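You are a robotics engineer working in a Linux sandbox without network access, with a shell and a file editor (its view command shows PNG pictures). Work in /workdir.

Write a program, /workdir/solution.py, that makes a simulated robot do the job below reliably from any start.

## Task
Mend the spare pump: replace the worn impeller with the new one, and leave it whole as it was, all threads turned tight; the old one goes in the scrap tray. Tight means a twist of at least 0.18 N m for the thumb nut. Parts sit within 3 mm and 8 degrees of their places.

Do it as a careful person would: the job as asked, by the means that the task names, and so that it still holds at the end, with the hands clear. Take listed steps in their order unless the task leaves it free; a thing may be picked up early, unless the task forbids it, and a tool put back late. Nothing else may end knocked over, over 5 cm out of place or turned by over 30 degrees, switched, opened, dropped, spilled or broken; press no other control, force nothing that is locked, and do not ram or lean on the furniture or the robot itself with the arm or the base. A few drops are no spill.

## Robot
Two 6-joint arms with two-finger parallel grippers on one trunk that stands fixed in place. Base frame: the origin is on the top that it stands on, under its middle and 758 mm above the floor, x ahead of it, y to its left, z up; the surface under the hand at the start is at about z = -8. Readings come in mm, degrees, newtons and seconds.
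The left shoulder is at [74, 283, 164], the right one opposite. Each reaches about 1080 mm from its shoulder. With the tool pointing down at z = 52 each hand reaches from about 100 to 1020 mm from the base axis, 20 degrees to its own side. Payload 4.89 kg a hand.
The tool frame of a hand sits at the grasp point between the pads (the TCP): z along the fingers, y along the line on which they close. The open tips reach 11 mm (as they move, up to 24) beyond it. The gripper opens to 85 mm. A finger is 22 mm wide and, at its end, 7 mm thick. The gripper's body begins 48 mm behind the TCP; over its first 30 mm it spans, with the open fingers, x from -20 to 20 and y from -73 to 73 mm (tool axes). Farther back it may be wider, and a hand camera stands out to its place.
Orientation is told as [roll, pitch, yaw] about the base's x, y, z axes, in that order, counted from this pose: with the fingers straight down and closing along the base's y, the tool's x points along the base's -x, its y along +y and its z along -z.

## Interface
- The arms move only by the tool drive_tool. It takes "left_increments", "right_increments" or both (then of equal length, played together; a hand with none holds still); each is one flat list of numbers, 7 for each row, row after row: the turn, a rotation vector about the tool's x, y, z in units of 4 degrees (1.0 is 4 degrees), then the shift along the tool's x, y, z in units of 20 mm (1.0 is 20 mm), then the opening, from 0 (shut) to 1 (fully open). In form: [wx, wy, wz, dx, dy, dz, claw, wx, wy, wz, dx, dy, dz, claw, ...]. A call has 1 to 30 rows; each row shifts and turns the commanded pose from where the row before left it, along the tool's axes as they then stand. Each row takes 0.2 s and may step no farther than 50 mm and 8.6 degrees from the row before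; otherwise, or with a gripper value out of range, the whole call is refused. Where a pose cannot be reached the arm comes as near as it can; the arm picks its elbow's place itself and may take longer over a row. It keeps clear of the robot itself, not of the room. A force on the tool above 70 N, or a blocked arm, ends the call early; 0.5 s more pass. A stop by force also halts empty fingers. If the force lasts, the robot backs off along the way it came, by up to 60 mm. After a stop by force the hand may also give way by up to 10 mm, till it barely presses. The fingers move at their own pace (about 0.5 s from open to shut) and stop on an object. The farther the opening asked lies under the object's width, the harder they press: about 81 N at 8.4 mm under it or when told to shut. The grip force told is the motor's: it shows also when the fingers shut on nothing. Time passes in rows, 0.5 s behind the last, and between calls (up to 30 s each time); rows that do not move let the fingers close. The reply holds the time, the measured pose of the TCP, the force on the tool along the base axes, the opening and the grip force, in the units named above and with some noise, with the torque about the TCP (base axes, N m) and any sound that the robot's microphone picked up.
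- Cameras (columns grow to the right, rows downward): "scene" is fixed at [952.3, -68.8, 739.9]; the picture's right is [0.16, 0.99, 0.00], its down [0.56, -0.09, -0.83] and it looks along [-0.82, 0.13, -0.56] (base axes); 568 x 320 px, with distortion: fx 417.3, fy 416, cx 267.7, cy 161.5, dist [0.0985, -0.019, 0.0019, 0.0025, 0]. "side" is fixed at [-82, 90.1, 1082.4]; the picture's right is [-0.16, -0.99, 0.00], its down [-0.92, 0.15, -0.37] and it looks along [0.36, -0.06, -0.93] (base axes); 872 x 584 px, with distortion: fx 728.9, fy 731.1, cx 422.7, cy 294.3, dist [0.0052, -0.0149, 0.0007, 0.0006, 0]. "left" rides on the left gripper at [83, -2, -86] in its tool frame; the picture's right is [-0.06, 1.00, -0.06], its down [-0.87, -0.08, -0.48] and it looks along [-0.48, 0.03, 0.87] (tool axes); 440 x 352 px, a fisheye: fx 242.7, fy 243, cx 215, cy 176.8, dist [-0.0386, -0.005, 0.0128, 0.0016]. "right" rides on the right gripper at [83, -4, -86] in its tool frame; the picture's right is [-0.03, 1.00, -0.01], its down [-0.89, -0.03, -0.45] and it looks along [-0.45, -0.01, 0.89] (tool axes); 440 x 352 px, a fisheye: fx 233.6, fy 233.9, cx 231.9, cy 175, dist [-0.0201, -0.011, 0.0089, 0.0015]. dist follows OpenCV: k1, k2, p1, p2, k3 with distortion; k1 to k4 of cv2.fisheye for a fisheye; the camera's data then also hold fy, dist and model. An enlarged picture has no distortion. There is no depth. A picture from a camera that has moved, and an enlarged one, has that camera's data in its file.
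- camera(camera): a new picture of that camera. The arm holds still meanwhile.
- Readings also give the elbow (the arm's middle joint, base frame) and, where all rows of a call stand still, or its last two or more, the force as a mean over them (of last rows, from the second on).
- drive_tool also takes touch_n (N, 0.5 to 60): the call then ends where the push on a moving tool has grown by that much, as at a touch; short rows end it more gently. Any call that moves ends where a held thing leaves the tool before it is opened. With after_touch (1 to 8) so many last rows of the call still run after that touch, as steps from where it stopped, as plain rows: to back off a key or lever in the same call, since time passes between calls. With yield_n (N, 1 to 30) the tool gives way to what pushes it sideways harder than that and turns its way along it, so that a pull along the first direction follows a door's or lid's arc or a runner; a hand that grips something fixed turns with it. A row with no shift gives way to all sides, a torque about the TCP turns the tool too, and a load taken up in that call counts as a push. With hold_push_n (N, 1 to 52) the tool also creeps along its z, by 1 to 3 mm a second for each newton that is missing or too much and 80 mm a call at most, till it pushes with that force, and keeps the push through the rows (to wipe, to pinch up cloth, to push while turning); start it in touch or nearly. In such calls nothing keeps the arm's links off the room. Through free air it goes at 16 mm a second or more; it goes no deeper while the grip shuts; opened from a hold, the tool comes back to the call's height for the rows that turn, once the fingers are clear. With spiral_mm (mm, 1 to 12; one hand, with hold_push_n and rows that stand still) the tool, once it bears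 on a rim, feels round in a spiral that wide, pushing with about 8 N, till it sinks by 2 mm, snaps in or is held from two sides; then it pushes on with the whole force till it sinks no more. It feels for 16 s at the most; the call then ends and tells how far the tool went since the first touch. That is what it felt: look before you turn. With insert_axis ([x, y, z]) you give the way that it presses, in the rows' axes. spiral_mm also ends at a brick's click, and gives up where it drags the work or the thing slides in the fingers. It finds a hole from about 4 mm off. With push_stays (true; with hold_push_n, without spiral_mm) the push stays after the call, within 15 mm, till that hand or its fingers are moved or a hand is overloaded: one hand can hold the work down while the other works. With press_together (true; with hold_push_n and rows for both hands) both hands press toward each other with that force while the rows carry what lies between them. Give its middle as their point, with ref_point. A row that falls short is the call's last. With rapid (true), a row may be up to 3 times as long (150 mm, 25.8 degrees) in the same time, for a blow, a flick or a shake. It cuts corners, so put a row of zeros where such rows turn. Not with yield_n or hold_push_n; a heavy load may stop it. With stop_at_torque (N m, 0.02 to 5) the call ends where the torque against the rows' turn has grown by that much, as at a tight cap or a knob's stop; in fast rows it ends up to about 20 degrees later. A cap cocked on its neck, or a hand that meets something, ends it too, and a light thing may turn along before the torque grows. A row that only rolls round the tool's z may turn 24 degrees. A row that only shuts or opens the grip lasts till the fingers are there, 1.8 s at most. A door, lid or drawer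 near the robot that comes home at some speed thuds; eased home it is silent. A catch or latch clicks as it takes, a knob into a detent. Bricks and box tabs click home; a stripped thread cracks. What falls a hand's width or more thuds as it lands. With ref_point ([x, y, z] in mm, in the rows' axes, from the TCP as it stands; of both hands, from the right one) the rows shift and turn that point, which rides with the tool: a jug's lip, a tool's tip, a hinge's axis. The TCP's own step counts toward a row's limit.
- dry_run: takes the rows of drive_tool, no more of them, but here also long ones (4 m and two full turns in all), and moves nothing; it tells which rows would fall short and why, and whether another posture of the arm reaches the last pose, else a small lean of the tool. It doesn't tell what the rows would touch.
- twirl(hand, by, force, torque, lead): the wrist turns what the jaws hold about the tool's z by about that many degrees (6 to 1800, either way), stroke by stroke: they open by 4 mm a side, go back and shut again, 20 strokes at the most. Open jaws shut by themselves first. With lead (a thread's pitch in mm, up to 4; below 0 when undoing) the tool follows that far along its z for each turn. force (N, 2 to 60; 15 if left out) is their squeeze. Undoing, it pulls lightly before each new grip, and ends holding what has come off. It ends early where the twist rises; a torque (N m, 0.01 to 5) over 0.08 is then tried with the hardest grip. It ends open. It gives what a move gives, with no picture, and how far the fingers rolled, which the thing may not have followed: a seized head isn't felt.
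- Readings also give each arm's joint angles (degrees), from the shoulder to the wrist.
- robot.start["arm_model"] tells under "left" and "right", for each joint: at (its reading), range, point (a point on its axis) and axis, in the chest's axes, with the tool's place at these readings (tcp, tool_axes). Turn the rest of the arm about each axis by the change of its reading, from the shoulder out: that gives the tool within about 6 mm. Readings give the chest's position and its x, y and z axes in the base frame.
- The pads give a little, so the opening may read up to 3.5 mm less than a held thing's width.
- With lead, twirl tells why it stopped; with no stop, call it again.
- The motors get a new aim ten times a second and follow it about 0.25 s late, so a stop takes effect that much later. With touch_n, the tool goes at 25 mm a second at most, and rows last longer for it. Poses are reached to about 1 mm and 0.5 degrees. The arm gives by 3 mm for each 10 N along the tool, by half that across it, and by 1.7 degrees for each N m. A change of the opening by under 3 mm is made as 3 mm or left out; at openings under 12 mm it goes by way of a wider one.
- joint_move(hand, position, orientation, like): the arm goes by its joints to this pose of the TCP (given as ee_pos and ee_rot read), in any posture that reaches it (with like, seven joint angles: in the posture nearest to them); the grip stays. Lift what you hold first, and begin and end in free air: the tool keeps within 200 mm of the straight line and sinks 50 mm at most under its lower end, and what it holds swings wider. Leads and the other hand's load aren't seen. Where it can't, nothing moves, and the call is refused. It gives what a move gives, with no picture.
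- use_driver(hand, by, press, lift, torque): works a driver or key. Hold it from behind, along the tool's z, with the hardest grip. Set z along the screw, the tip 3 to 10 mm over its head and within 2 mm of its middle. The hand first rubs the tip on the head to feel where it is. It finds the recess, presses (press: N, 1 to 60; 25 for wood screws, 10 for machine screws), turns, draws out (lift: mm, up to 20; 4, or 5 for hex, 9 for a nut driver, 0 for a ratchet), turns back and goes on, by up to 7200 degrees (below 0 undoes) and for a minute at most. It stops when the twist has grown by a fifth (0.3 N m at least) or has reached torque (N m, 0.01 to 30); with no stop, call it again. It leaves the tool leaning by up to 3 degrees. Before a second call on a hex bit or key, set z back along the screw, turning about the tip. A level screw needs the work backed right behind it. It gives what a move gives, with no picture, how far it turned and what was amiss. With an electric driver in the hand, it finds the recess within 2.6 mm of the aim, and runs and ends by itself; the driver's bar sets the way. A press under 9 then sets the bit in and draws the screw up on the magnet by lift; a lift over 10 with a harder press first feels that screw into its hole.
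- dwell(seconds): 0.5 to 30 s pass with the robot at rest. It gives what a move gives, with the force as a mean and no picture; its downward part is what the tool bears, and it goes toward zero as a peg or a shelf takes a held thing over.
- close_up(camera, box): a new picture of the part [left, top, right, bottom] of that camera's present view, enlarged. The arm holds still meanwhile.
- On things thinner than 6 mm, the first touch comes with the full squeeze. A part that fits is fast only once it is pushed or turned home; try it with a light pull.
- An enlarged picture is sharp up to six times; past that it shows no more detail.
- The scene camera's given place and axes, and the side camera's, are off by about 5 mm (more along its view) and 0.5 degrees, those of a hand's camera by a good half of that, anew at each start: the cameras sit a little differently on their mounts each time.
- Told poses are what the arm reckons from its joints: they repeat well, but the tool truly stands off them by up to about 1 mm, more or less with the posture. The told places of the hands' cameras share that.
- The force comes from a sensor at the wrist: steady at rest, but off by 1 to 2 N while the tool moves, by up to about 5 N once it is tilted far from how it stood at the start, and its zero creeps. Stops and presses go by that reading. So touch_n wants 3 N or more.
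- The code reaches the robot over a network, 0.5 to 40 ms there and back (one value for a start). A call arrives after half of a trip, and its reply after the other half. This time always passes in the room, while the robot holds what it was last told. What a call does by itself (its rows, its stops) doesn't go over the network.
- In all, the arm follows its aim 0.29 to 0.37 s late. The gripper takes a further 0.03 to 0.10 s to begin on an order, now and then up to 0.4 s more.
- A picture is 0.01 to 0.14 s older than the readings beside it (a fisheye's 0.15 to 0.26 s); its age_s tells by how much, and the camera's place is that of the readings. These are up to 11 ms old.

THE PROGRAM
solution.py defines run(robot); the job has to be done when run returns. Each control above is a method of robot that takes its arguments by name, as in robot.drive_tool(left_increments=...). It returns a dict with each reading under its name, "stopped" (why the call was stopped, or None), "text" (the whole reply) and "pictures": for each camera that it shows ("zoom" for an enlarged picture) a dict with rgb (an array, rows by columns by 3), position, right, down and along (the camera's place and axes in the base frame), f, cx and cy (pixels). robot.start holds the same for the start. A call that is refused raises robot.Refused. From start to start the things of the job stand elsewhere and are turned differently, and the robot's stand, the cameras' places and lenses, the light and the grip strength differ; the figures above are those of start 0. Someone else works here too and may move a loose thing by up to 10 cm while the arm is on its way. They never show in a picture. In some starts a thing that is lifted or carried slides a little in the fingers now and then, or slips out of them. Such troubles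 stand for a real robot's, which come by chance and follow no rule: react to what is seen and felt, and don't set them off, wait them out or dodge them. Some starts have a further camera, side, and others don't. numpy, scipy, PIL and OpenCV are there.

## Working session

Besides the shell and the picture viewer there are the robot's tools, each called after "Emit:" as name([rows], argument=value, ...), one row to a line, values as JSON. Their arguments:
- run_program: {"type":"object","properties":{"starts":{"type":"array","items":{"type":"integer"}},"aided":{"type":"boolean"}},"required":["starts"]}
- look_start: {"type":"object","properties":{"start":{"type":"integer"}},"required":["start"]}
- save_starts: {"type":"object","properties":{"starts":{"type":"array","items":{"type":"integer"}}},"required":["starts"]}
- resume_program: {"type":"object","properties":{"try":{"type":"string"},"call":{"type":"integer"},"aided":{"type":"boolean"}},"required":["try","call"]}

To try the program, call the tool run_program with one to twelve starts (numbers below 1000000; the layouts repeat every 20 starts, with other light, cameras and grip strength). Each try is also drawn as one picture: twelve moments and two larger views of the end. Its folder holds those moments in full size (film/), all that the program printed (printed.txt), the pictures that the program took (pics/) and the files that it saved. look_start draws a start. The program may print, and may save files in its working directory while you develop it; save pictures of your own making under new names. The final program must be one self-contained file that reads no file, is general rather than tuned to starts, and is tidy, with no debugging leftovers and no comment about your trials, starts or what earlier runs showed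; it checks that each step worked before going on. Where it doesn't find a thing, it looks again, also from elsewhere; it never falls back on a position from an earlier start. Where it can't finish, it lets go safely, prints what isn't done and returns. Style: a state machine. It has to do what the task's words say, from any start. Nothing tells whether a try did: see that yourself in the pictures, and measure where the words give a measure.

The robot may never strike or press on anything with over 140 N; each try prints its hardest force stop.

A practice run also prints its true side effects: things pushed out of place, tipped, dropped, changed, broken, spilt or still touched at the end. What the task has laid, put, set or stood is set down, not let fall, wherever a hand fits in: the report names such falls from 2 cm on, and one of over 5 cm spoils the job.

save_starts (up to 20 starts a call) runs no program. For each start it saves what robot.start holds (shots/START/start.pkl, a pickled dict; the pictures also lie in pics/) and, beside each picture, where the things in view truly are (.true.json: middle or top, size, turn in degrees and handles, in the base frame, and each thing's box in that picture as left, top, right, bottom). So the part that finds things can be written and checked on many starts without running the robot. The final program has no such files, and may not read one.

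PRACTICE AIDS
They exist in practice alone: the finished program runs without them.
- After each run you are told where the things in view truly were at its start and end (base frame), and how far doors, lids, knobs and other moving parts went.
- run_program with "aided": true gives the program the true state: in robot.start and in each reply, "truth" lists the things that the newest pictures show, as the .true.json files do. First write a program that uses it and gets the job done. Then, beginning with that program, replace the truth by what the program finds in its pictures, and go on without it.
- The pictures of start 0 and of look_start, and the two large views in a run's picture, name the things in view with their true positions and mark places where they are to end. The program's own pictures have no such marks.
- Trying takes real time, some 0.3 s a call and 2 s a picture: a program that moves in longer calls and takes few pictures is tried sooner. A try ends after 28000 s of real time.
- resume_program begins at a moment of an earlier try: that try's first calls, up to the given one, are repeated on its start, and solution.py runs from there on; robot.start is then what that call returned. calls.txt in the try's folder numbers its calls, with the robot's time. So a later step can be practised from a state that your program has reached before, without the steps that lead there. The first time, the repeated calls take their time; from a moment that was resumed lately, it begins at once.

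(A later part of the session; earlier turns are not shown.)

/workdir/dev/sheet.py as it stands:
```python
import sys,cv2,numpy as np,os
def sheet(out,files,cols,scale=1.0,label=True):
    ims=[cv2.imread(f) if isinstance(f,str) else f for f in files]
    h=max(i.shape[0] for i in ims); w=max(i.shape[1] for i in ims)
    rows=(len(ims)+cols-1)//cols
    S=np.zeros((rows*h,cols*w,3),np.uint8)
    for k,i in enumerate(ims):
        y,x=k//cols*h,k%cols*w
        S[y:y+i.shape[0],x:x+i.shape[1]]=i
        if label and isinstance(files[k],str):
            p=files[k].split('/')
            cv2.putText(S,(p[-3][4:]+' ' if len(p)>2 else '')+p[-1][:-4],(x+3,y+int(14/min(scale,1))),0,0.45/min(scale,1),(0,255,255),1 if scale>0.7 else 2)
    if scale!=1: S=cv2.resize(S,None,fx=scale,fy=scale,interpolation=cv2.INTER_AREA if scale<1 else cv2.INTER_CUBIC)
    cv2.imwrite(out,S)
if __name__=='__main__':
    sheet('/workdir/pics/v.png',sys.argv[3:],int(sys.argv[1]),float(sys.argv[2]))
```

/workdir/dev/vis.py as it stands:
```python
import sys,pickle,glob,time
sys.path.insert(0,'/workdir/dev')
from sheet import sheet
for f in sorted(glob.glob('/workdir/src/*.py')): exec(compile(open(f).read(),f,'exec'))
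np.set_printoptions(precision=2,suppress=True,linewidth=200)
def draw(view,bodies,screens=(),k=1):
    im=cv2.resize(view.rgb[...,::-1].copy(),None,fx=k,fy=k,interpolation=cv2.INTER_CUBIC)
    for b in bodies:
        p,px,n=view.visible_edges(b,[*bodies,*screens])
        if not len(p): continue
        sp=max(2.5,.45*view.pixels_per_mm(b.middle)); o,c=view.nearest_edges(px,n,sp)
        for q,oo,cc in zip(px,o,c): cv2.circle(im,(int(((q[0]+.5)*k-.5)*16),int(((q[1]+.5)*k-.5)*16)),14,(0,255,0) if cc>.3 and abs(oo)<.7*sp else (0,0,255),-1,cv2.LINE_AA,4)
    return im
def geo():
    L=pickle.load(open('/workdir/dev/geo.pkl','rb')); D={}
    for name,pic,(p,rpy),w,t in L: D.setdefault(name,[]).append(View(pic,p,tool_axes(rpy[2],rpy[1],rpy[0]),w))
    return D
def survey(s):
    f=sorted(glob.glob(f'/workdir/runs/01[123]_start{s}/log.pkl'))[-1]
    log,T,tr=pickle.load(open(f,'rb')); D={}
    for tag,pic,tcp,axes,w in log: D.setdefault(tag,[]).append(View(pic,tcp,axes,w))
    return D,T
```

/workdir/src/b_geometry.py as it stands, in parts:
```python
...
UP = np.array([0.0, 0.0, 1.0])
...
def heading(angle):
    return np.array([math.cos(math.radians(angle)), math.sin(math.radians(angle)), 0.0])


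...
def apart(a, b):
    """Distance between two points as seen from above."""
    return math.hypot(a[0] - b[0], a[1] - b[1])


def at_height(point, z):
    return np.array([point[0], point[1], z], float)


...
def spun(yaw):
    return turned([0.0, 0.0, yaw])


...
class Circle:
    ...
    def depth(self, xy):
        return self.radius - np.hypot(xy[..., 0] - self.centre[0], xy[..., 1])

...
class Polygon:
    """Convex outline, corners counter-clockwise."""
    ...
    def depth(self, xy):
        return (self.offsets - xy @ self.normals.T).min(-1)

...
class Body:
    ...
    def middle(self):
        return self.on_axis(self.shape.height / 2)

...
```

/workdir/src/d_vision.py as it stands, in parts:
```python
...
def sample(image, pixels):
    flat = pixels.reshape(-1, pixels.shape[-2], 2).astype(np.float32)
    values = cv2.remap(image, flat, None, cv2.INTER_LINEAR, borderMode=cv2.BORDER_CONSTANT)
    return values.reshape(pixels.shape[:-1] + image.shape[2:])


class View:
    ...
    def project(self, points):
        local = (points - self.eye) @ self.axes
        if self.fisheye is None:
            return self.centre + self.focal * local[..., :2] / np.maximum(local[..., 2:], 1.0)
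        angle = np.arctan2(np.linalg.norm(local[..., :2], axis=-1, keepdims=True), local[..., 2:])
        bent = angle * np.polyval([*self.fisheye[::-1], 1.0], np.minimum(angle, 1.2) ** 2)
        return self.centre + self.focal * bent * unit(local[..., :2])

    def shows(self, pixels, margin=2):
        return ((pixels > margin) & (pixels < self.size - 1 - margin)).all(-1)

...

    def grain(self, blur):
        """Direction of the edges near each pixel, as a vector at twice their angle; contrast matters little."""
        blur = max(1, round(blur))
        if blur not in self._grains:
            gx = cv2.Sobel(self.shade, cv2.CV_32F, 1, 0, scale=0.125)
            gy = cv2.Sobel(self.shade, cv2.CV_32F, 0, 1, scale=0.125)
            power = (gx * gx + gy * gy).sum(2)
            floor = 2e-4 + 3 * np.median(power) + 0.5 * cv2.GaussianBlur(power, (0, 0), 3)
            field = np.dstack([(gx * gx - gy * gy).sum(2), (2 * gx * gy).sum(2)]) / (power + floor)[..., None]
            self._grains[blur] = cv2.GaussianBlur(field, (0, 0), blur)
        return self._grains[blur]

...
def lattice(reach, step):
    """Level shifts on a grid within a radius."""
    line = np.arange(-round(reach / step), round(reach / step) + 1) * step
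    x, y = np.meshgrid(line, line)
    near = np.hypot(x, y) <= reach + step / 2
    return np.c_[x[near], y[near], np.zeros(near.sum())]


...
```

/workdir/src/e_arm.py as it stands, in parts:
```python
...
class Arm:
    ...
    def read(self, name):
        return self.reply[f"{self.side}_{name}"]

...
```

View /workdir/pics/v.png

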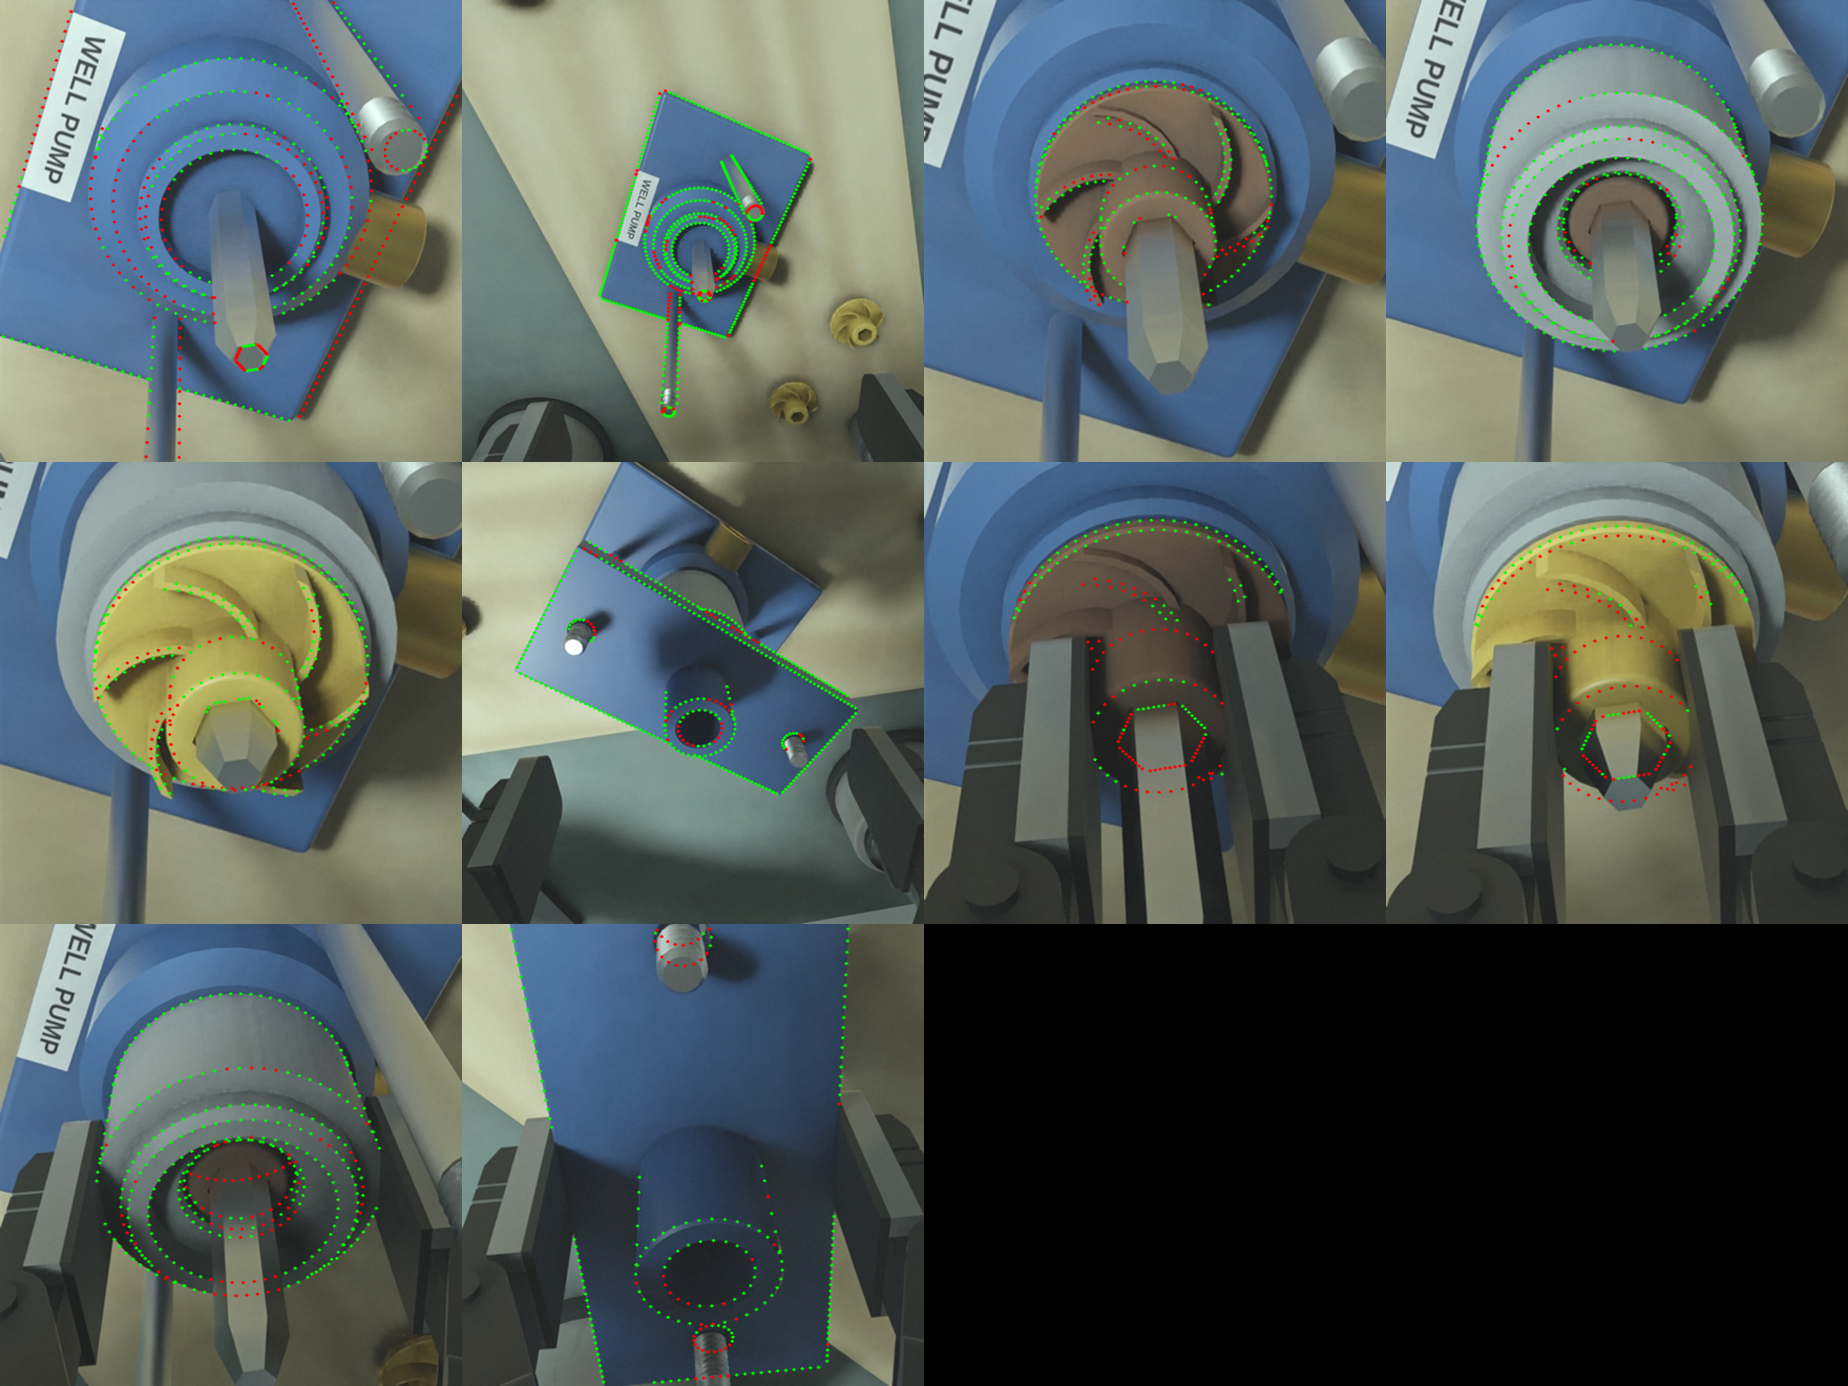

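```bash
cd /workdir && cat > dev/s3.py <<'E'
exec(open('/workdir/dev/vis.py').read())
def col(v,c,r,z):
    p=at_height(c,z)+lattice(r,r/5); s=np.median(sample(v.shade,v.project(p)),0); return s
def f(s): return np.array([s.mean(),s[0]-s[1],s[1]-s[2]])
for s in range(20):
    D,T=survey(s); v=D['survey'][0]; B=T['pump parts board']; F=T['spare pump foot']
    w=col(v,np.array(B['centre'])+220*heading(B['yaw']+180),80,2)
    o=[f(w)]+[f(col(v,c,r,z)-w) for c,r,z in ((np.array(B['centre'])+150*heading(B['yaw']+90)+80*heading(B['yaw']+180),20,-6),(F['centre'],26,120),(T['scrap']['top'],35,10),(T['impeller']['centre'],17,15))]
    z=D['imp'][0]; I=np.array(T['impeller']['centre']); 
    print(s,*[' '.join(f'{x:5.2f}' for x in q)+' |' for q in o+[f(col(z,I,17,15))]])
E
python3 dev/s3.py; cat > dev/s4.py <<'E'
exec(open('/workdir/dev/vis.py').read())
ims=[]
for s in (1,4,8,16):
    D,T=survey(s)
    for v in (D['above'][0],D['ring'][1],D['imp'][0],D['tray'][1]): ims.append(v.rgb[...,::-1].copy())
sheet('pics/v.png',ims,4,0.8)
E
python3 dev/s4.py
```

```text
0  5.37  0.03  0.15 | -0.32 -0.14 -0.12 | -0.35 -0.20 -0.39 | -0.86  0.46 -0.02 | -0.45  0.06  0.38 |  4.65  0.10  0.30 |
1  5.31  0.11  0.18 | -0.29 -0.16 -0.11 | -0.62 -0.28 -0.48 | -0.79  0.55  0.04 | -0.33  0.04  0.25 |  4.95  0.18  0.69 |
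2  5.39  0.09  0.14 | -0.34 -0.13 -0.07 | -0.65 -0.33 -0.36 | -0.83  0.48 -0.13 | -0.30  0.06  0.23 |  5.10  0.18  0.39 |
3  5.35  0.04  0.11 | -0.15 -0.11 -0.07 | -0.58 -0.27 -0.36 | -0.87  0.45 -0.07 | -0.20  0.03  0.15 |  4.69  0.18  0.44 |
4  5.50  0.06  0.09 | -0.19 -0.16 -0.09 | -0.56 -0.31 -0.43 | -0.62  0.53 -0.01 | -0.26  0.02  0.14 |  5.14  0.10  0.52 |
5  5.33  0.03  0.15 | -0.32 -0.14 -0.11 | -0.57 -0.29 -0.48 | -0.70  0.49 -0.07 | -0.60  0.07  0.37 |  4.48  0.16  0.37 |
6  5.39  0.12  0.10 | -0.33 -0.13 -0.08 | -0.61 -0.32 -0.33 | -0.74  0.46 -0.12 | -0.28  0.06  0.24 |  5.03  0.11  0.54 |
7  5.54 -0.01  0.12 | -0.30 -0.14 -0.06 | -0.89 -0.33 -0.40 | -0.69  0.60 -0.12 | -0.28  0.05  0.22 |  5.17  0.03  0.60 |
8  5.30  0.10  0.19 | -0.41 -0.10 -0.11 | -0.59 -0.26 -0.39 | -0.75  0.47 -0.06 | -0.20  0.03  0.13 |  4.88  0.23  0.47 |
9  5.35 -0.00  0.13 | -0.27 -0.11 -0.08 | -0.74 -0.26 -0.33 | -0.76  0.48 -0.13 | -0.19  0.05  0.11 |  4.90  0.17  0.40 |
10  5.51  0.08  0.06 | -0.21 -0.11 -0.07 | -0.87 -0.25 -0.34 | -0.64  0.54 -0.06 | -0.19  0.03  0.12 |  4.99  0.09  0.55 |
11  5.57  0.05  0.07 | -0.12 -0.11 -0.08 | -0.54 -0.31 -0.35 | -0.81  0.48 -0.09 | -0.31  0.06  0.18 |  5.03  0.20  0.34 |
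12  5.36  0.09  0.09 | -0.32 -0.12 -0.08 | -0.90 -0.26 -0.35 | -0.67  0.51 -0.11 | -0.32  0.07  0.23 |  4.95  0.18  0.44 |
13  5.27  0.01  0.20 | -0.32 -0.11 -0.11 | -0.52 -0.31 -0.43 | -0.50  0.53 -0.08 | -0.79  0.07  0.15 |  4.50  0.13  0.44 |
14  5.36  0.06  0.05 | -0.41 -0.11 -0.08 | -0.50 -0.25 -0.32 | -0.66  0.45 -0.04 | -0.52  0.06  0.28 |  4.40  0.12  0.28 |
15  5.48  0.12  0.17 | -0.29 -0.13 -0.07 | -0.70 -0.36 -0.44 | -0.77  0.58 -0.08 | -0.34  0.08  0.35 |  5.08  0.14  0.62 |
16  5.22  0.05  0.03 | -0.27 -0.11 -0.10 | -0.87 -0.24 -0.34 | -0.60  0.48 -0.01 | -0.36  0.05  0.28 |  4.77 -0.02  0.48 |
17  5.41  0.09  0.14 | -0.40 -0.13 -0.05 | -0.94 -0.26 -0.32 | -0.59  0.52 -0.15 | -0.21  0.03  0.14 |  4.74  0.16  0.42 |
18  5.38  0.00  0.17 | -0.26 -0.14 -0.10 | -0.53 -0.29 -0.41 | -0.80  0.52 -0.07 | -0.36  0.04  0.20 |  4.91  0.15  0.51 |
19  5.45  0.09  0.16 | -0.41 -0.12 -0.09 | -0.90 -0.29 -0.38 | -0.63  0.56 -0.11 | -0.52  0.08  0.25 |  4.91  0.23  0.44 |
```

View /workdir/pics/v.png

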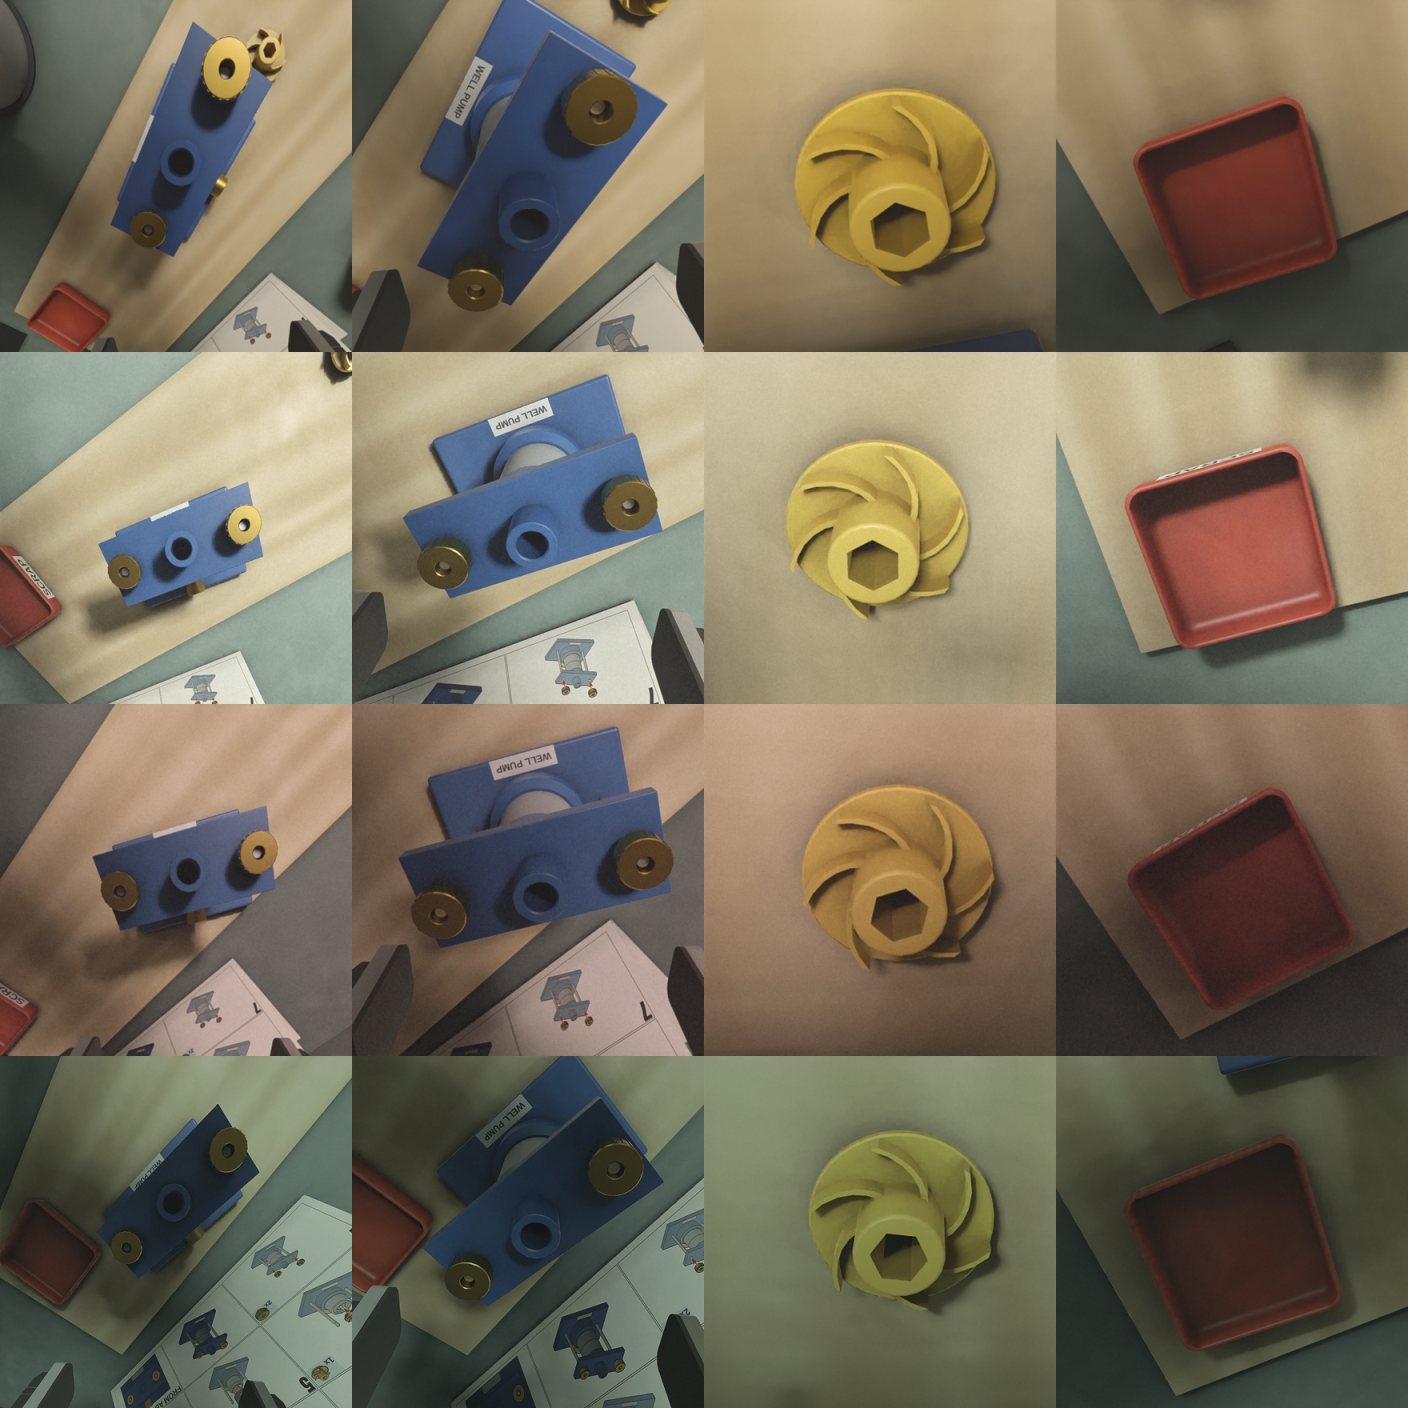

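```bash
cd /workdir && cat > src/d_vision2.py <<'E'
class Chart:
    """A level plane as one view shows it, drawn from straight above, with colours relative to the board's wood."""

    CELL = 2.0
    PLANE = np.stack(np.meshgrid(np.arange(20, 620, CELL), np.arange(-640, 640, CELL), 0.0, indexing="ij"), -1)[:, :, 0]

    def __init__(self, view, z):
        self.points = self.PLANE + z * UP
        pixels = view.project(self.points)
        self.seen = view.shows(pixels)
        red, green, blue = np.moveaxis(sample(view.shade, pixels), -1, 0)
        glow = np.where(self.seen, green + 3 * (red - blue), -np.inf)
        wood = glow >= np.percentile(glow[self.seen], 86)
        self.redder = red - green - np.median((red - green)[wood])
        self.yellower = green - blue - np.median((green - blue)[wood])

    def patches(self, mask, grain):
        """The connected parts of the mask that are at least so many mm wide, largest first, each as its points."""
        side = 1 + 2 * round(grain / self.CELL / 2)
        mask = cv2.morphologyEx((mask & self.seen).astype(np.uint8), cv2.MORPH_OPEN, np.ones((side, side), np.uint8))
        count, labels = cv2.connectedComponents(mask)
        return sorted((self.points[labels == k] for k in range(1, count)), key=len, reverse=True)

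    def area(self, patch):
        return len(patch) * self.CELL ** 2

    def board(self):
        """The outline of the wooden board, or None."""
        redder, yellower = (cv2.blur(tint, (5, 5)) for tint in (self.redder, self.yellower))
        wood = (np.abs(redder + yellower) < 0.075) & (np.abs(redder - yellower) < 0.09)
        pieces = [patch for patch in self.patches(wood, 24) if self.area(patch) > 9000]
        if not pieces:
            return None
        box = cv2.minAreaRect(np.vstack(pieces)[:, :2].astype(np.float32))
        if not (160 < min(box[1]) < 320 and 480 < max(box[1]) < 900):
            return None
        return Polygon(cv2.convexHull(cv2.boxPoints(box))[:, 0])

    def _largest(self, mask, board, areas):
        for patch in self.patches(mask, 10):
            if areas[0] < self.area(patch) < areas[1] and board.depth(patch.mean(0)[:2]) > -70:
                return at_height(cv2.minAreaRect(patch[:, :2].astype(np.float32))[0], patch[0, 2])
        return None

    def pump(self, board):
        return self._largest((self.redder < -0.15) & (self.redder + self.yellower < -0.42), board, (6000, 45000))

    def tray(self, board):
        return self._largest((self.redder > 0.22) & (self.yellower < 0.15), board, (4500, 16000))

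    def brass(self, board):
        """Middles of small yellow things on the board."""
        patches = self.patches((self.yellower > 0.11) & (self.redder < 0.2), 6)
        return [patch.mean(0) for patch in patches if self.area(patch) > 150 and board.depth(patch.mean(0)[:2]) > 0]


E
cat > dev/s5.py <<'E'
exec(open('/workdir/dev/vis.py').read())
ims=[]
for s in range(20):
    D,T=survey(s); v=D['survey'][0]; t=time.time()
    c=Chart(v,3); b=c.board(); B=T['pump parts board']
    im=sample(v.rgb,v.project(c.points))[...,::-1].copy()
    px=lambda p:(int((p[1]+640)/2),int((p[0]-20)/2))
    if b is None: print(s,'no board'); continue
    for k in range(4): cv2.line(im,px(b.corners[k]),px(b.corners[k-1]),(0,0,255),1)
    p=Chart(v,65).pump(b); c=Chart(v,15); tr=c.tray(b); br=c.brass(b)
    print(s,b.corners.mean(0)-B['centre'][:2],np.sort(np.linalg.norm(b.sides,axis=1))[[3,0]]-B['size'][:2],'pump',(p-T['spare pump foot']['centre'])[:2],'tray',(tr-T['scrap']['top'])[:2],'imp',[round(apart(x,T['impeller']['centre'])) for x in br], Chart(D['tray'][0],20).tray(b)-T['scrap']['top'])
    for x in br: cv2.circle(im,px(x),12,(255,0,255),1)
    ims.append(im)
sheet('pics/v.png',ims,4,0.7)
E
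python3 dev/s5.py
```

```text
Traceback (most recent call last):
  File "/workdir/dev/s5.py", line 11, in <module>
    print(s,b.corners.mean(0)-B['centre'][:2],np.sort(np.linalg.norm(b.sides,axis=1))[[3,0]]-B['size'][:2],'pump',(p-T['spare pump foot']['centre'])[:2],'tray',(tr-T['scrap']['top'])[:2],'imp',[round(apart(x,T['impeller']['centre'])) for x in br], Chart(D['tray'][0],20).tray(b)-T['scrap']['top'])
                                                                                                                   ~^~~~~~~~~~~~~~~~~~~~~~~~~~~~~~~
TypeError: unsupported operand type(s) for -: 'NoneType' and 'list'
```

```bash
cd /workdir && cat > dev/s5.py <<'E'
exec(open('/workdir/dev/vis.py').read())
ims=[]
d=lambda a,b: None if a is None else np.round((a-b)[:2])
for s in range(20):
    D,T=survey(s); v=D['survey'][0]; t=time.time()
    c=Chart(v,3); b=c.board(); B=T['pump parts board']
    im=sample(v.rgb,v.project(c.points))[...,::-1].copy()
    if len(sys.argv)>1: im=np.clip(np.dstack([128-300*c.yellower,128+0*c.redder,128+300*c.redder]),0,255).astype(np.uint8)
    ims.append(im)
    px=lambda p:(int((p[1]+640)/2),int((p[0]-20)/2))
    if b is None: print(s,'no board'); continue
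    for k in range(4): cv2.line(im,px(b.corners[k]),px(b.corners[k-1]),(0,0,255),1)
    p=Chart(v,65).pump(b); c=Chart(v,15); tr=c.tray(b); br=c.brass(b)
    print(s,d(b.corners.mean(0),B['centre'][:2]),d(np.sort(np.linalg.norm(b.sides,axis=1))[[3,0]],B['size'][:2]),'pump',d(p,T['spare pump foot']['centre']),'tray',d(tr,T['scrap']['top']),'imp',[round(apart(x,T['impeller']['centre'])) for x in br], d(Chart(D['tray'][0],20).tray(b),T['scrap']['top']))
    for x in br: cv2.circle(im,px(x),12,(255,0,255),1)
sheet('pics/v.png',ims,4,0.7)
E
python3 dev/s5.py c
```

```text
0 [ 0. -7.] [-14.  -4.] pump None tray [ 1. -5.] imp [3, 238, 153] [-3. -9.]
1 [ 3. 68.] [-124.   -1.] pump [-2.  6.] tray None imp [14, 174] None
2 [-5. -0.] [-14.  -4.] pump [-7. -3.] tray [-0.  3.] imp [6, 260, 135] [ 3. -8.]
3 [-5. 24.] [-63.  -0.] pump [-8. -1.] tray [-4. -4.] imp [9, 172] [ 1. -6.]
4 [ 1. -4.] [ 5. -0.] pump [-3.  3.] tray [ 0. -9.] imp [194, 4] [-4. -9.]
5 [-3. -4.] [-6. -2.] pump [-5.  1.] tray [-1. -3.] imp [3, 272] [ 5. -5.]
6 [-4.  6.] [-5.  1.] pump [-10.   0.] tray [-3.  6.] imp [7] [ 2. -6.]
7 [  1. 110.] [-221.    1.] pump [-10.  -4.] tray None imp [3, 266] None
8 [ 1. -1.] [-7. -1.] pump [-1.  7.] tray [ 4. -1.] imp [7] None
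9 [ 0. 55.] [-118.    0.] pump [ 2. -7.] tray [ 7. -1.] imp [8] [  3. -16.]
10 [-10. 236.] [106.  67.] pump [-2.  2.] tray None imp [8, 214, 161, 315] None
11 [ 4. 40.] [-75.   3.] pump [-2. -5.] tray [-2. -3.] imp [2, 317] [ 0. -7.]
12 [-6. 64.] [-135.    2.] pump [ 7. -8.] tray [ 6. -6.] imp [3, 268] None
13 [2. 1.] [-8. -5.] pump [ 4. -4.] tray [2. 2.] imp [3, 236] [  4. -11.]
14 [1. 4.] [13.  4.] pump [ 0. 11.] tray [ 2. -3.] imp [3, 255] [  0. -16.]
15 [ 7. 44.] [-99.  -1.] pump [-4. -8.] tray [-2. -6.] imp [3, 299, 172] [-2. -9.]
16 [-16.  54.] [-116.   -1.] pump [-11.  -3.] tray [-5.  1.] imp [7] [13. -9.]
17 [ 1. -2.] [7. 5.] pump [-3. -6.] tray [ 0. -6.] imp [5] None
18 no board
19 [-2. 48.] [-95.   3.] pump [-3. -5.] tray [ 3. -3.] imp [3, 119] [  3. -11.]
```

View /workdir/pics/v.png

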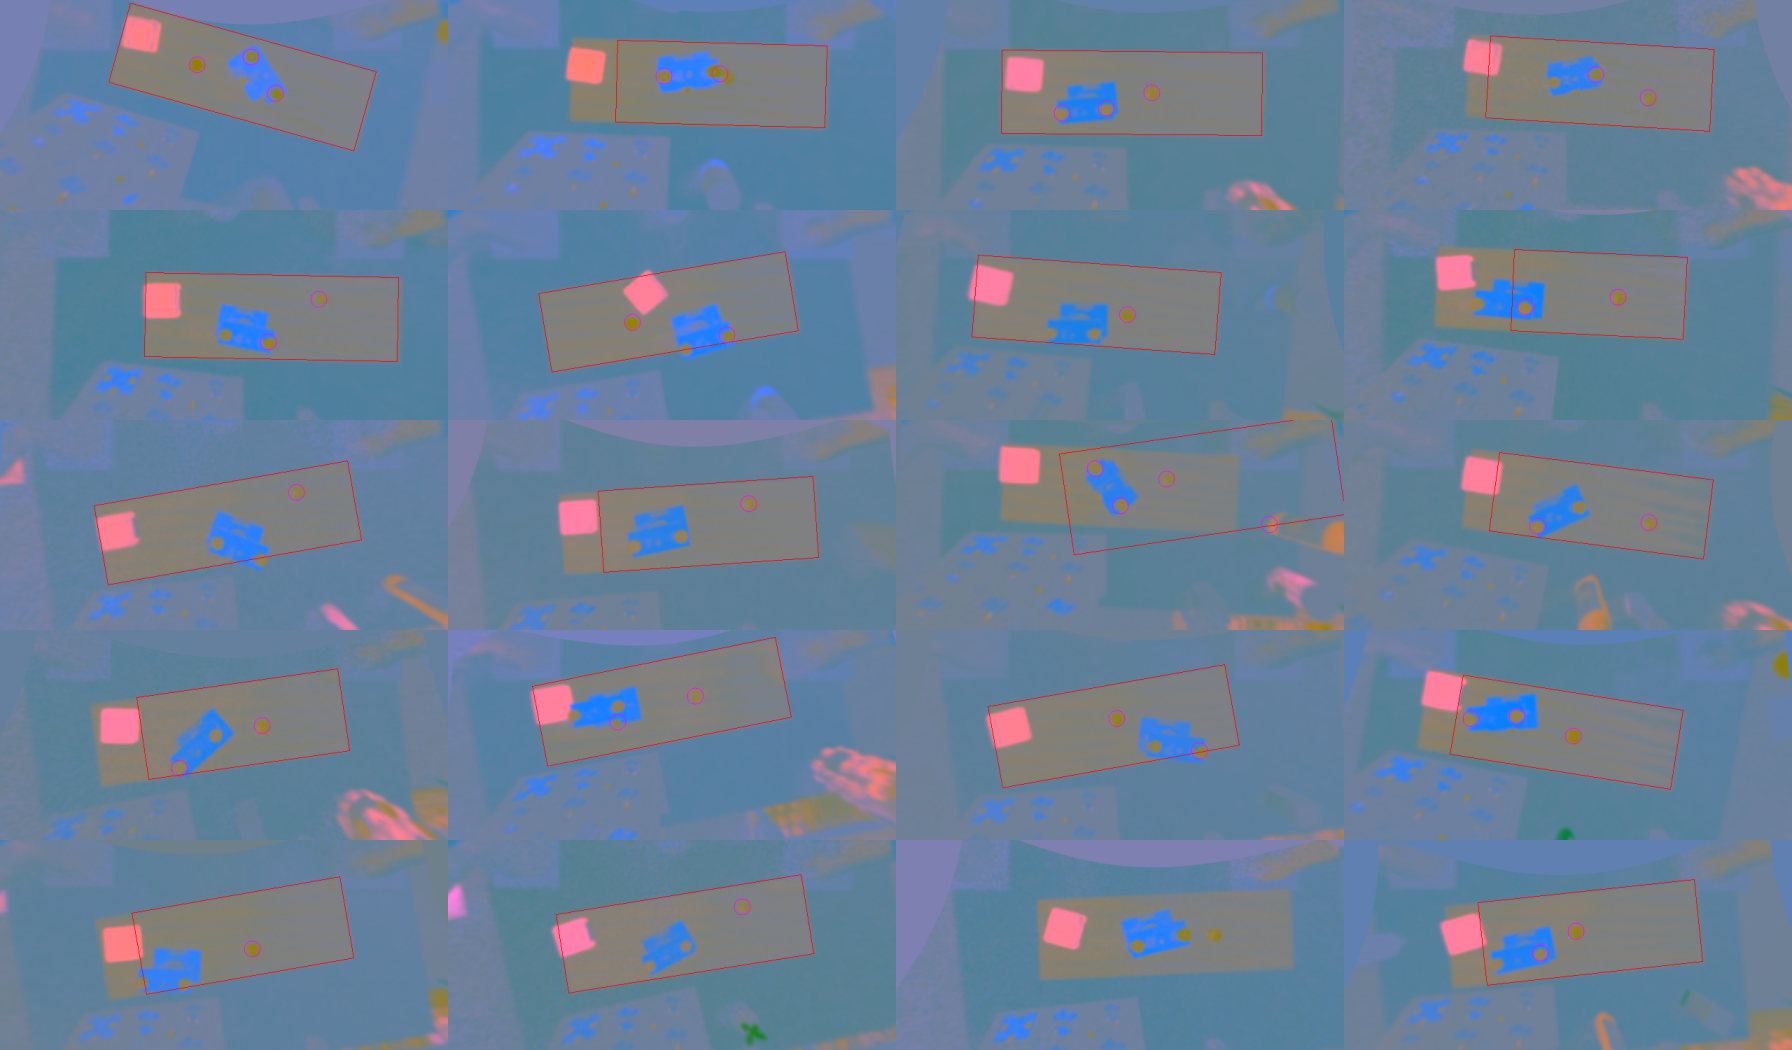

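```bash
cd /workdir && cat > src/d_vision2.py <<'E'
class Chart:
    """A level plane as one view shows it, drawn from straight above, with colours relative to the board's wood."""

    CELL = 2.0
    PLANE = np.stack(np.meshgrid(np.arange(20, 620, CELL), np.arange(-640, 640, CELL), 0.0, indexing="ij"), -1)[:, :, 0]

    def __init__(self, view, z):
        self.points = self.PLANE + z * UP
        pixels = view.project(self.points)
        self.seen = view.shows(pixels)
        red, green, blue = np.moveaxis(sample(view.shade, pixels), -1, 0)
        glow = np.where(self.seen, green + 3 * np.minimum(red - blue, 2 * (green - blue)), -np.inf)
        wood = glow >= np.percentile(glow[self.seen], 86)
        self.redder, self.yellower, self.lighter = (
            tint - np.median(tint[wood]) for tint in (red - green, green - blue, green))
        self.warmer = self.redder + self.yellower

    def patches(self, mask, grain):
        """The connected parts of the mask that are at least so many mm wide, largest first, each as its points."""
        kernel = np.ones((1 + 2 * round(grain / self.CELL / 2),) * 2, np.uint8)
        mask = cv2.morphologyEx((mask & self.seen).astype(np.uint8), cv2.MORPH_CLOSE, np.ones((5, 5), np.uint8))
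        count, labels = cv2.connectedComponents(cv2.morphologyEx(mask, cv2.MORPH_OPEN, kernel))
        return sorted((self.points[labels == k] for k in range(1, count)), key=len, reverse=True)

    def board(self):
        """The outline of the wooden board, or None."""
        best, outline = 0, None
        for patch in self.patches((cv2.blur(self.warmer, (5, 5)) > -0.08) & (self.lighter + self.redder > -0.8), 24)[:1]:
            for yaw in range(90):
                own, spans = patch @ spun(yaw)[:, :2], []
                for column in own.T:
                    counts, bounds = np.histogram(column, np.arange(-900, 900, 3 * self.CELL))
                    full = np.flatnonzero(counts > 0.4 * counts.max())
                    spans.append((bounds[full[0]], bounds[full[-1] + 1]))
                low, high = np.transpose(spans)
                cover = 2 * ((own > low) & (own < high)).all(1).sum() - np.prod(high - low) / self.CELL ** 2
                if cover > best and 160 < min(high - low) < 320 and 480 < max(high - low) < 900:
                    corners = np.array([low, (high[0], low[1]), high, (low[0], high[1])])
                    best, outline = cover, Polygon(corners @ spun(yaw)[:2, :2].T)
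        return outline

    def _middles(self, mask, board, least, most):
        middles = [at_height(cv2.minAreaRect(patch[:, :2].astype(np.float32))[0], patch[0, 2])
                   for patch in self.patches(mask, 6) if least < len(patch) * self.CELL ** 2 < most]
        return [middle for middle in middles if board.depth(middle[:2]) > -70]

    def blue_things(self, board):
        return self._middles(self.warmer < -0.44, board, 5000, 45000)

    def red_things(self, board):
        return self._middles((self.redder > 0.16) & (self.redder > self.yellower + 0.2), board, 4500, 16000)

    def yellow_things(self, board):
        return self._middles((self.yellower > 0.11) & (self.redder < 0.2), board, 150, 3000)


E
cat > dev/s5.py <<'E'
exec(open('/workdir/dev/vis.py').read())
ims=[]
d=lambda a,b: None if a is None else np.round((a-b)[:2])
dd=lambda L,b:[round(apart(x,b)) for x in L]
for s in range(20):
    D,T=survey(s); v=D['survey'][0]; t=time.time()
    c=Chart(v,3); b=c.board(); B=T['pump parts board']
    if b is None: print(s,'no board'); continue
    p=Chart(v,65).blue_things(b); c=Chart(v,15); tr=c.red_things(b); br=c.yellow_things(b)
    print(s,d(b.corners.mean(0),B['centre'][:2]),d(np.sort(np.linalg.norm(b.sides,axis=1))[[3,0]],B['size'][:2]),'pump',dd(p,T['spare pump foot']['centre']),'tray',dd(tr,T['scrap']['top']),'imp',dd(br,T['impeller']['centre']), [dd(Chart(v,20).red_things(b),T['scrap']['top']) for v in D['tray']],round(time.time()-t,1))
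E
python3 dev/s5.py
```

```text
0 [ 0. -9.] [-15.  -5.] pump [10] tray [5] imp [2, 237, 153] [[3], [3]] 0.3
1 [ 1. -1.] [17.  0.] pump [7] tray [4] imp [15, 174] [[4], [4]] 0.2
2 [-4.  0.] [-8. -7.] pump [8] tray [3] imp [6, 260, 135] [[3], [4]] 0.3
3 [-6. -8.] [ 4. -1.] pump [8] tray [6] imp [9, 172, 280] [[3], [6]] 0.2
4 [ 0. -6.] [ 9. -0.] pump [4] tray [10] imp [194, 4, 289] [[4], [5]] 0.3
5 [-2. -4.] [-12.  -3.] pump [5] tray [2] imp [3, 272, 164] [[1], [2]] 0.2
6 [-5. -1.] [ 7. -5.] pump [10] tray [6] imp [6, 99] [[4], [4]] 0.2
7 [-3. -1.] [-1. -4.] pump [11] tray [5] imp [3, 399, 266] [[1], [2]] 0.2
8 [ 2. -2.] [-4. -2.] pump [7] tray [4] imp [6, 221] [[12], [15]] 0.2
9 [ 7. -2.] [-3.  2.] pump [7] tray [7] imp [8, 219, 350] [[7], [8]] 0.2
10 [-0. -8.] [-1. -2.] pump [3] tray [2] imp [212, 8, 158] [[3], [4]] 0.2
11 [-0. -8.] [17.  4.] pump [5] tray [5] imp [1, 204, 317] [[2], [2]] 0.2
12 [ 4. -7.] [0. 4.] pump [11] tray [8] imp [4] [[5], [4]] 0.2
13 [ 3. -2.] [ -4. -10.] pump [5] tray [3] imp [3, 220, 347, 236] [[4], [5]] 0.2
14 [ 3. -3.] [16. -3.] pump [10] tray [4] imp [4, 255, 133] [[11], [13]] 0.2
15 [-1. -9.] [2. 4.] pump [9] tray [6] imp [4, 296, 172] [[3], [3]] 0.2
16 [-6. -3.] [-10.  -3.] pump [11] tray [5] imp [6, 325, 213] [[9], [4]] 0.2
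17 [ 2. -7.] [12. -1.] pump [6] tray [7] imp [5] [[], [6]] 0.2
18 [ 1. -5.] [-7. -3.] pump [5] tray [4] imp [6, 90, 224] [[5], [5]] 0.2
19 [ 5. -3.] [4. 1.] pump [6] tray [4] imp [4, 119] [[6], [7]] 0.2
```

```bash
cd /workdir && python3 - <<'E'
s=open('src/d_vision2.py').read()
s=s.replace("np.moveaxis(sample(view.shade, pixels), -1, 0)","view.colours(pixels)")
s=s.replace("self.warmer < -0.44","self.warmer < -0.5").replace("> -0.08) & (self.lighter + self.redder > -0.8)","> -0.09) & (self.lighter + self.redder > -0.9)").replace("self.yellower > 0.11","self.yellower > 0.13").replace("self.redder > 0.16","self.redder > 0.2")
open('src/d_vision2.py','w').write(s)
s=open('src/d_vision.py').read()
s=s.replace('''    def grain(self, blur):''','''    def colours(self, pixels):
        """Logarithms of red, green and blue at the pixels."""
        smooth = cv2.GaussianBlur(self.rgb.astype(np.float32), (0, 0), 0.9)
        return np.moveaxis(np.log(sample(smooth, pixels) + 8), -1, 0)

    def grain(self, blur):''')
open('src/d_vision.py','w').write(s)
E
python3 dev/s5.py; cat > dev/s4.py <<'E'
exec(open('/workdir/dev/vis.py').read())
ims=[]
for s in (8,14,17):
    D,T=survey(s)
    for v in D['tray']: ims.append(v.rgb[...,::-1].copy())
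sheet('pics/v.png',ims,6,0.7)
E
python3 dev/s4.py
```

```text
0 [ 0. -9.] [-15.  -5.] pump [10] tray [5] imp [2, 237, 153] [[3], [3]] 0.3
1 [ 1. -1.] [17.  0.] pump [7] tray [5] imp [16, 174] [[4], [4]] 0.3
2 [-7.  0.] [-8. -1.] pump [8] tray [3] imp [6, 260, 135] [[3], [4]] 0.3
3 [-6. -8.] [ 4. -1.] pump [8] tray [6] imp [9, 174, 280] [[3], [3]] 0.2
4 [ 0. -6.] [ 9. -0.] pump [4] tray [10] imp [194, 5, 289] [[5], [5]] 0.3
5 [-2. -4.] [-12.  -3.] pump [6] tray [2] imp [3, 272, 164] [[1], [2]] 0.3
6 [-5. -1.] [ 7. -5.] pump [9] tray [6] imp [6, 99, 215] [[3], [4]] 0.2
7 [-6. -1.] [-1.  2.] pump [11] tray [5] imp [4, 400, 266] [[1], [2]] 0.2
8 [ 2. -2.] [-4. -2.] pump [7] tray [4] imp [8, 220, 273] [[4], [14]] 0.2
9 [ 7. -2.] [-3.  2.] pump [7] tray [7] imp [7, 219, 351] [[7], [8]] 0.2
10 [-0. -8.] [-1. -2.] pump [3] tray [2] imp [212, 158, 9] [[3], [4]] 0.2
11 [-0. -8.] [17.  4.] pump [5] tray [5] imp [0, 204, 317] [[2], [2]] 0.2
12 [ 4. -7.] [0. 4.] pump [11] tray [8] imp [4, 263] [[5], [5]] 0.3
13 [ 0. -3.] [-4. -4.] pump [4] tray [3] imp [3, 220, 346] [[5], [5]] 0.3
14 [ 3. -3.] [16. -3.] pump [10] tray [4] imp [4, 255, 132] [[4], [5]] 0.2
15 [-1. -9.] [2. 4.] pump [9] tray [7] imp [4, 297, 172] [[3], [3]] 0.2
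16 [-6. -3.] [-10.  -3.] pump [11] tray [5] imp [6, 326, 214] [[3], [4]] 0.3
17 [ 2. -7.] [12. -1.] pump [6] tray [7] imp [5] [[12], [5]] 0.3
18 [ 1. -5.] [-7. -3.] pump [5] tray [4] imp [6, 90, 224] [[5], [5]] 0.3
19 [ 5. -3.] [4. 1.] pump [6] tray [4] imp [3, 242, 119] [[6], [7]] 0.3
```

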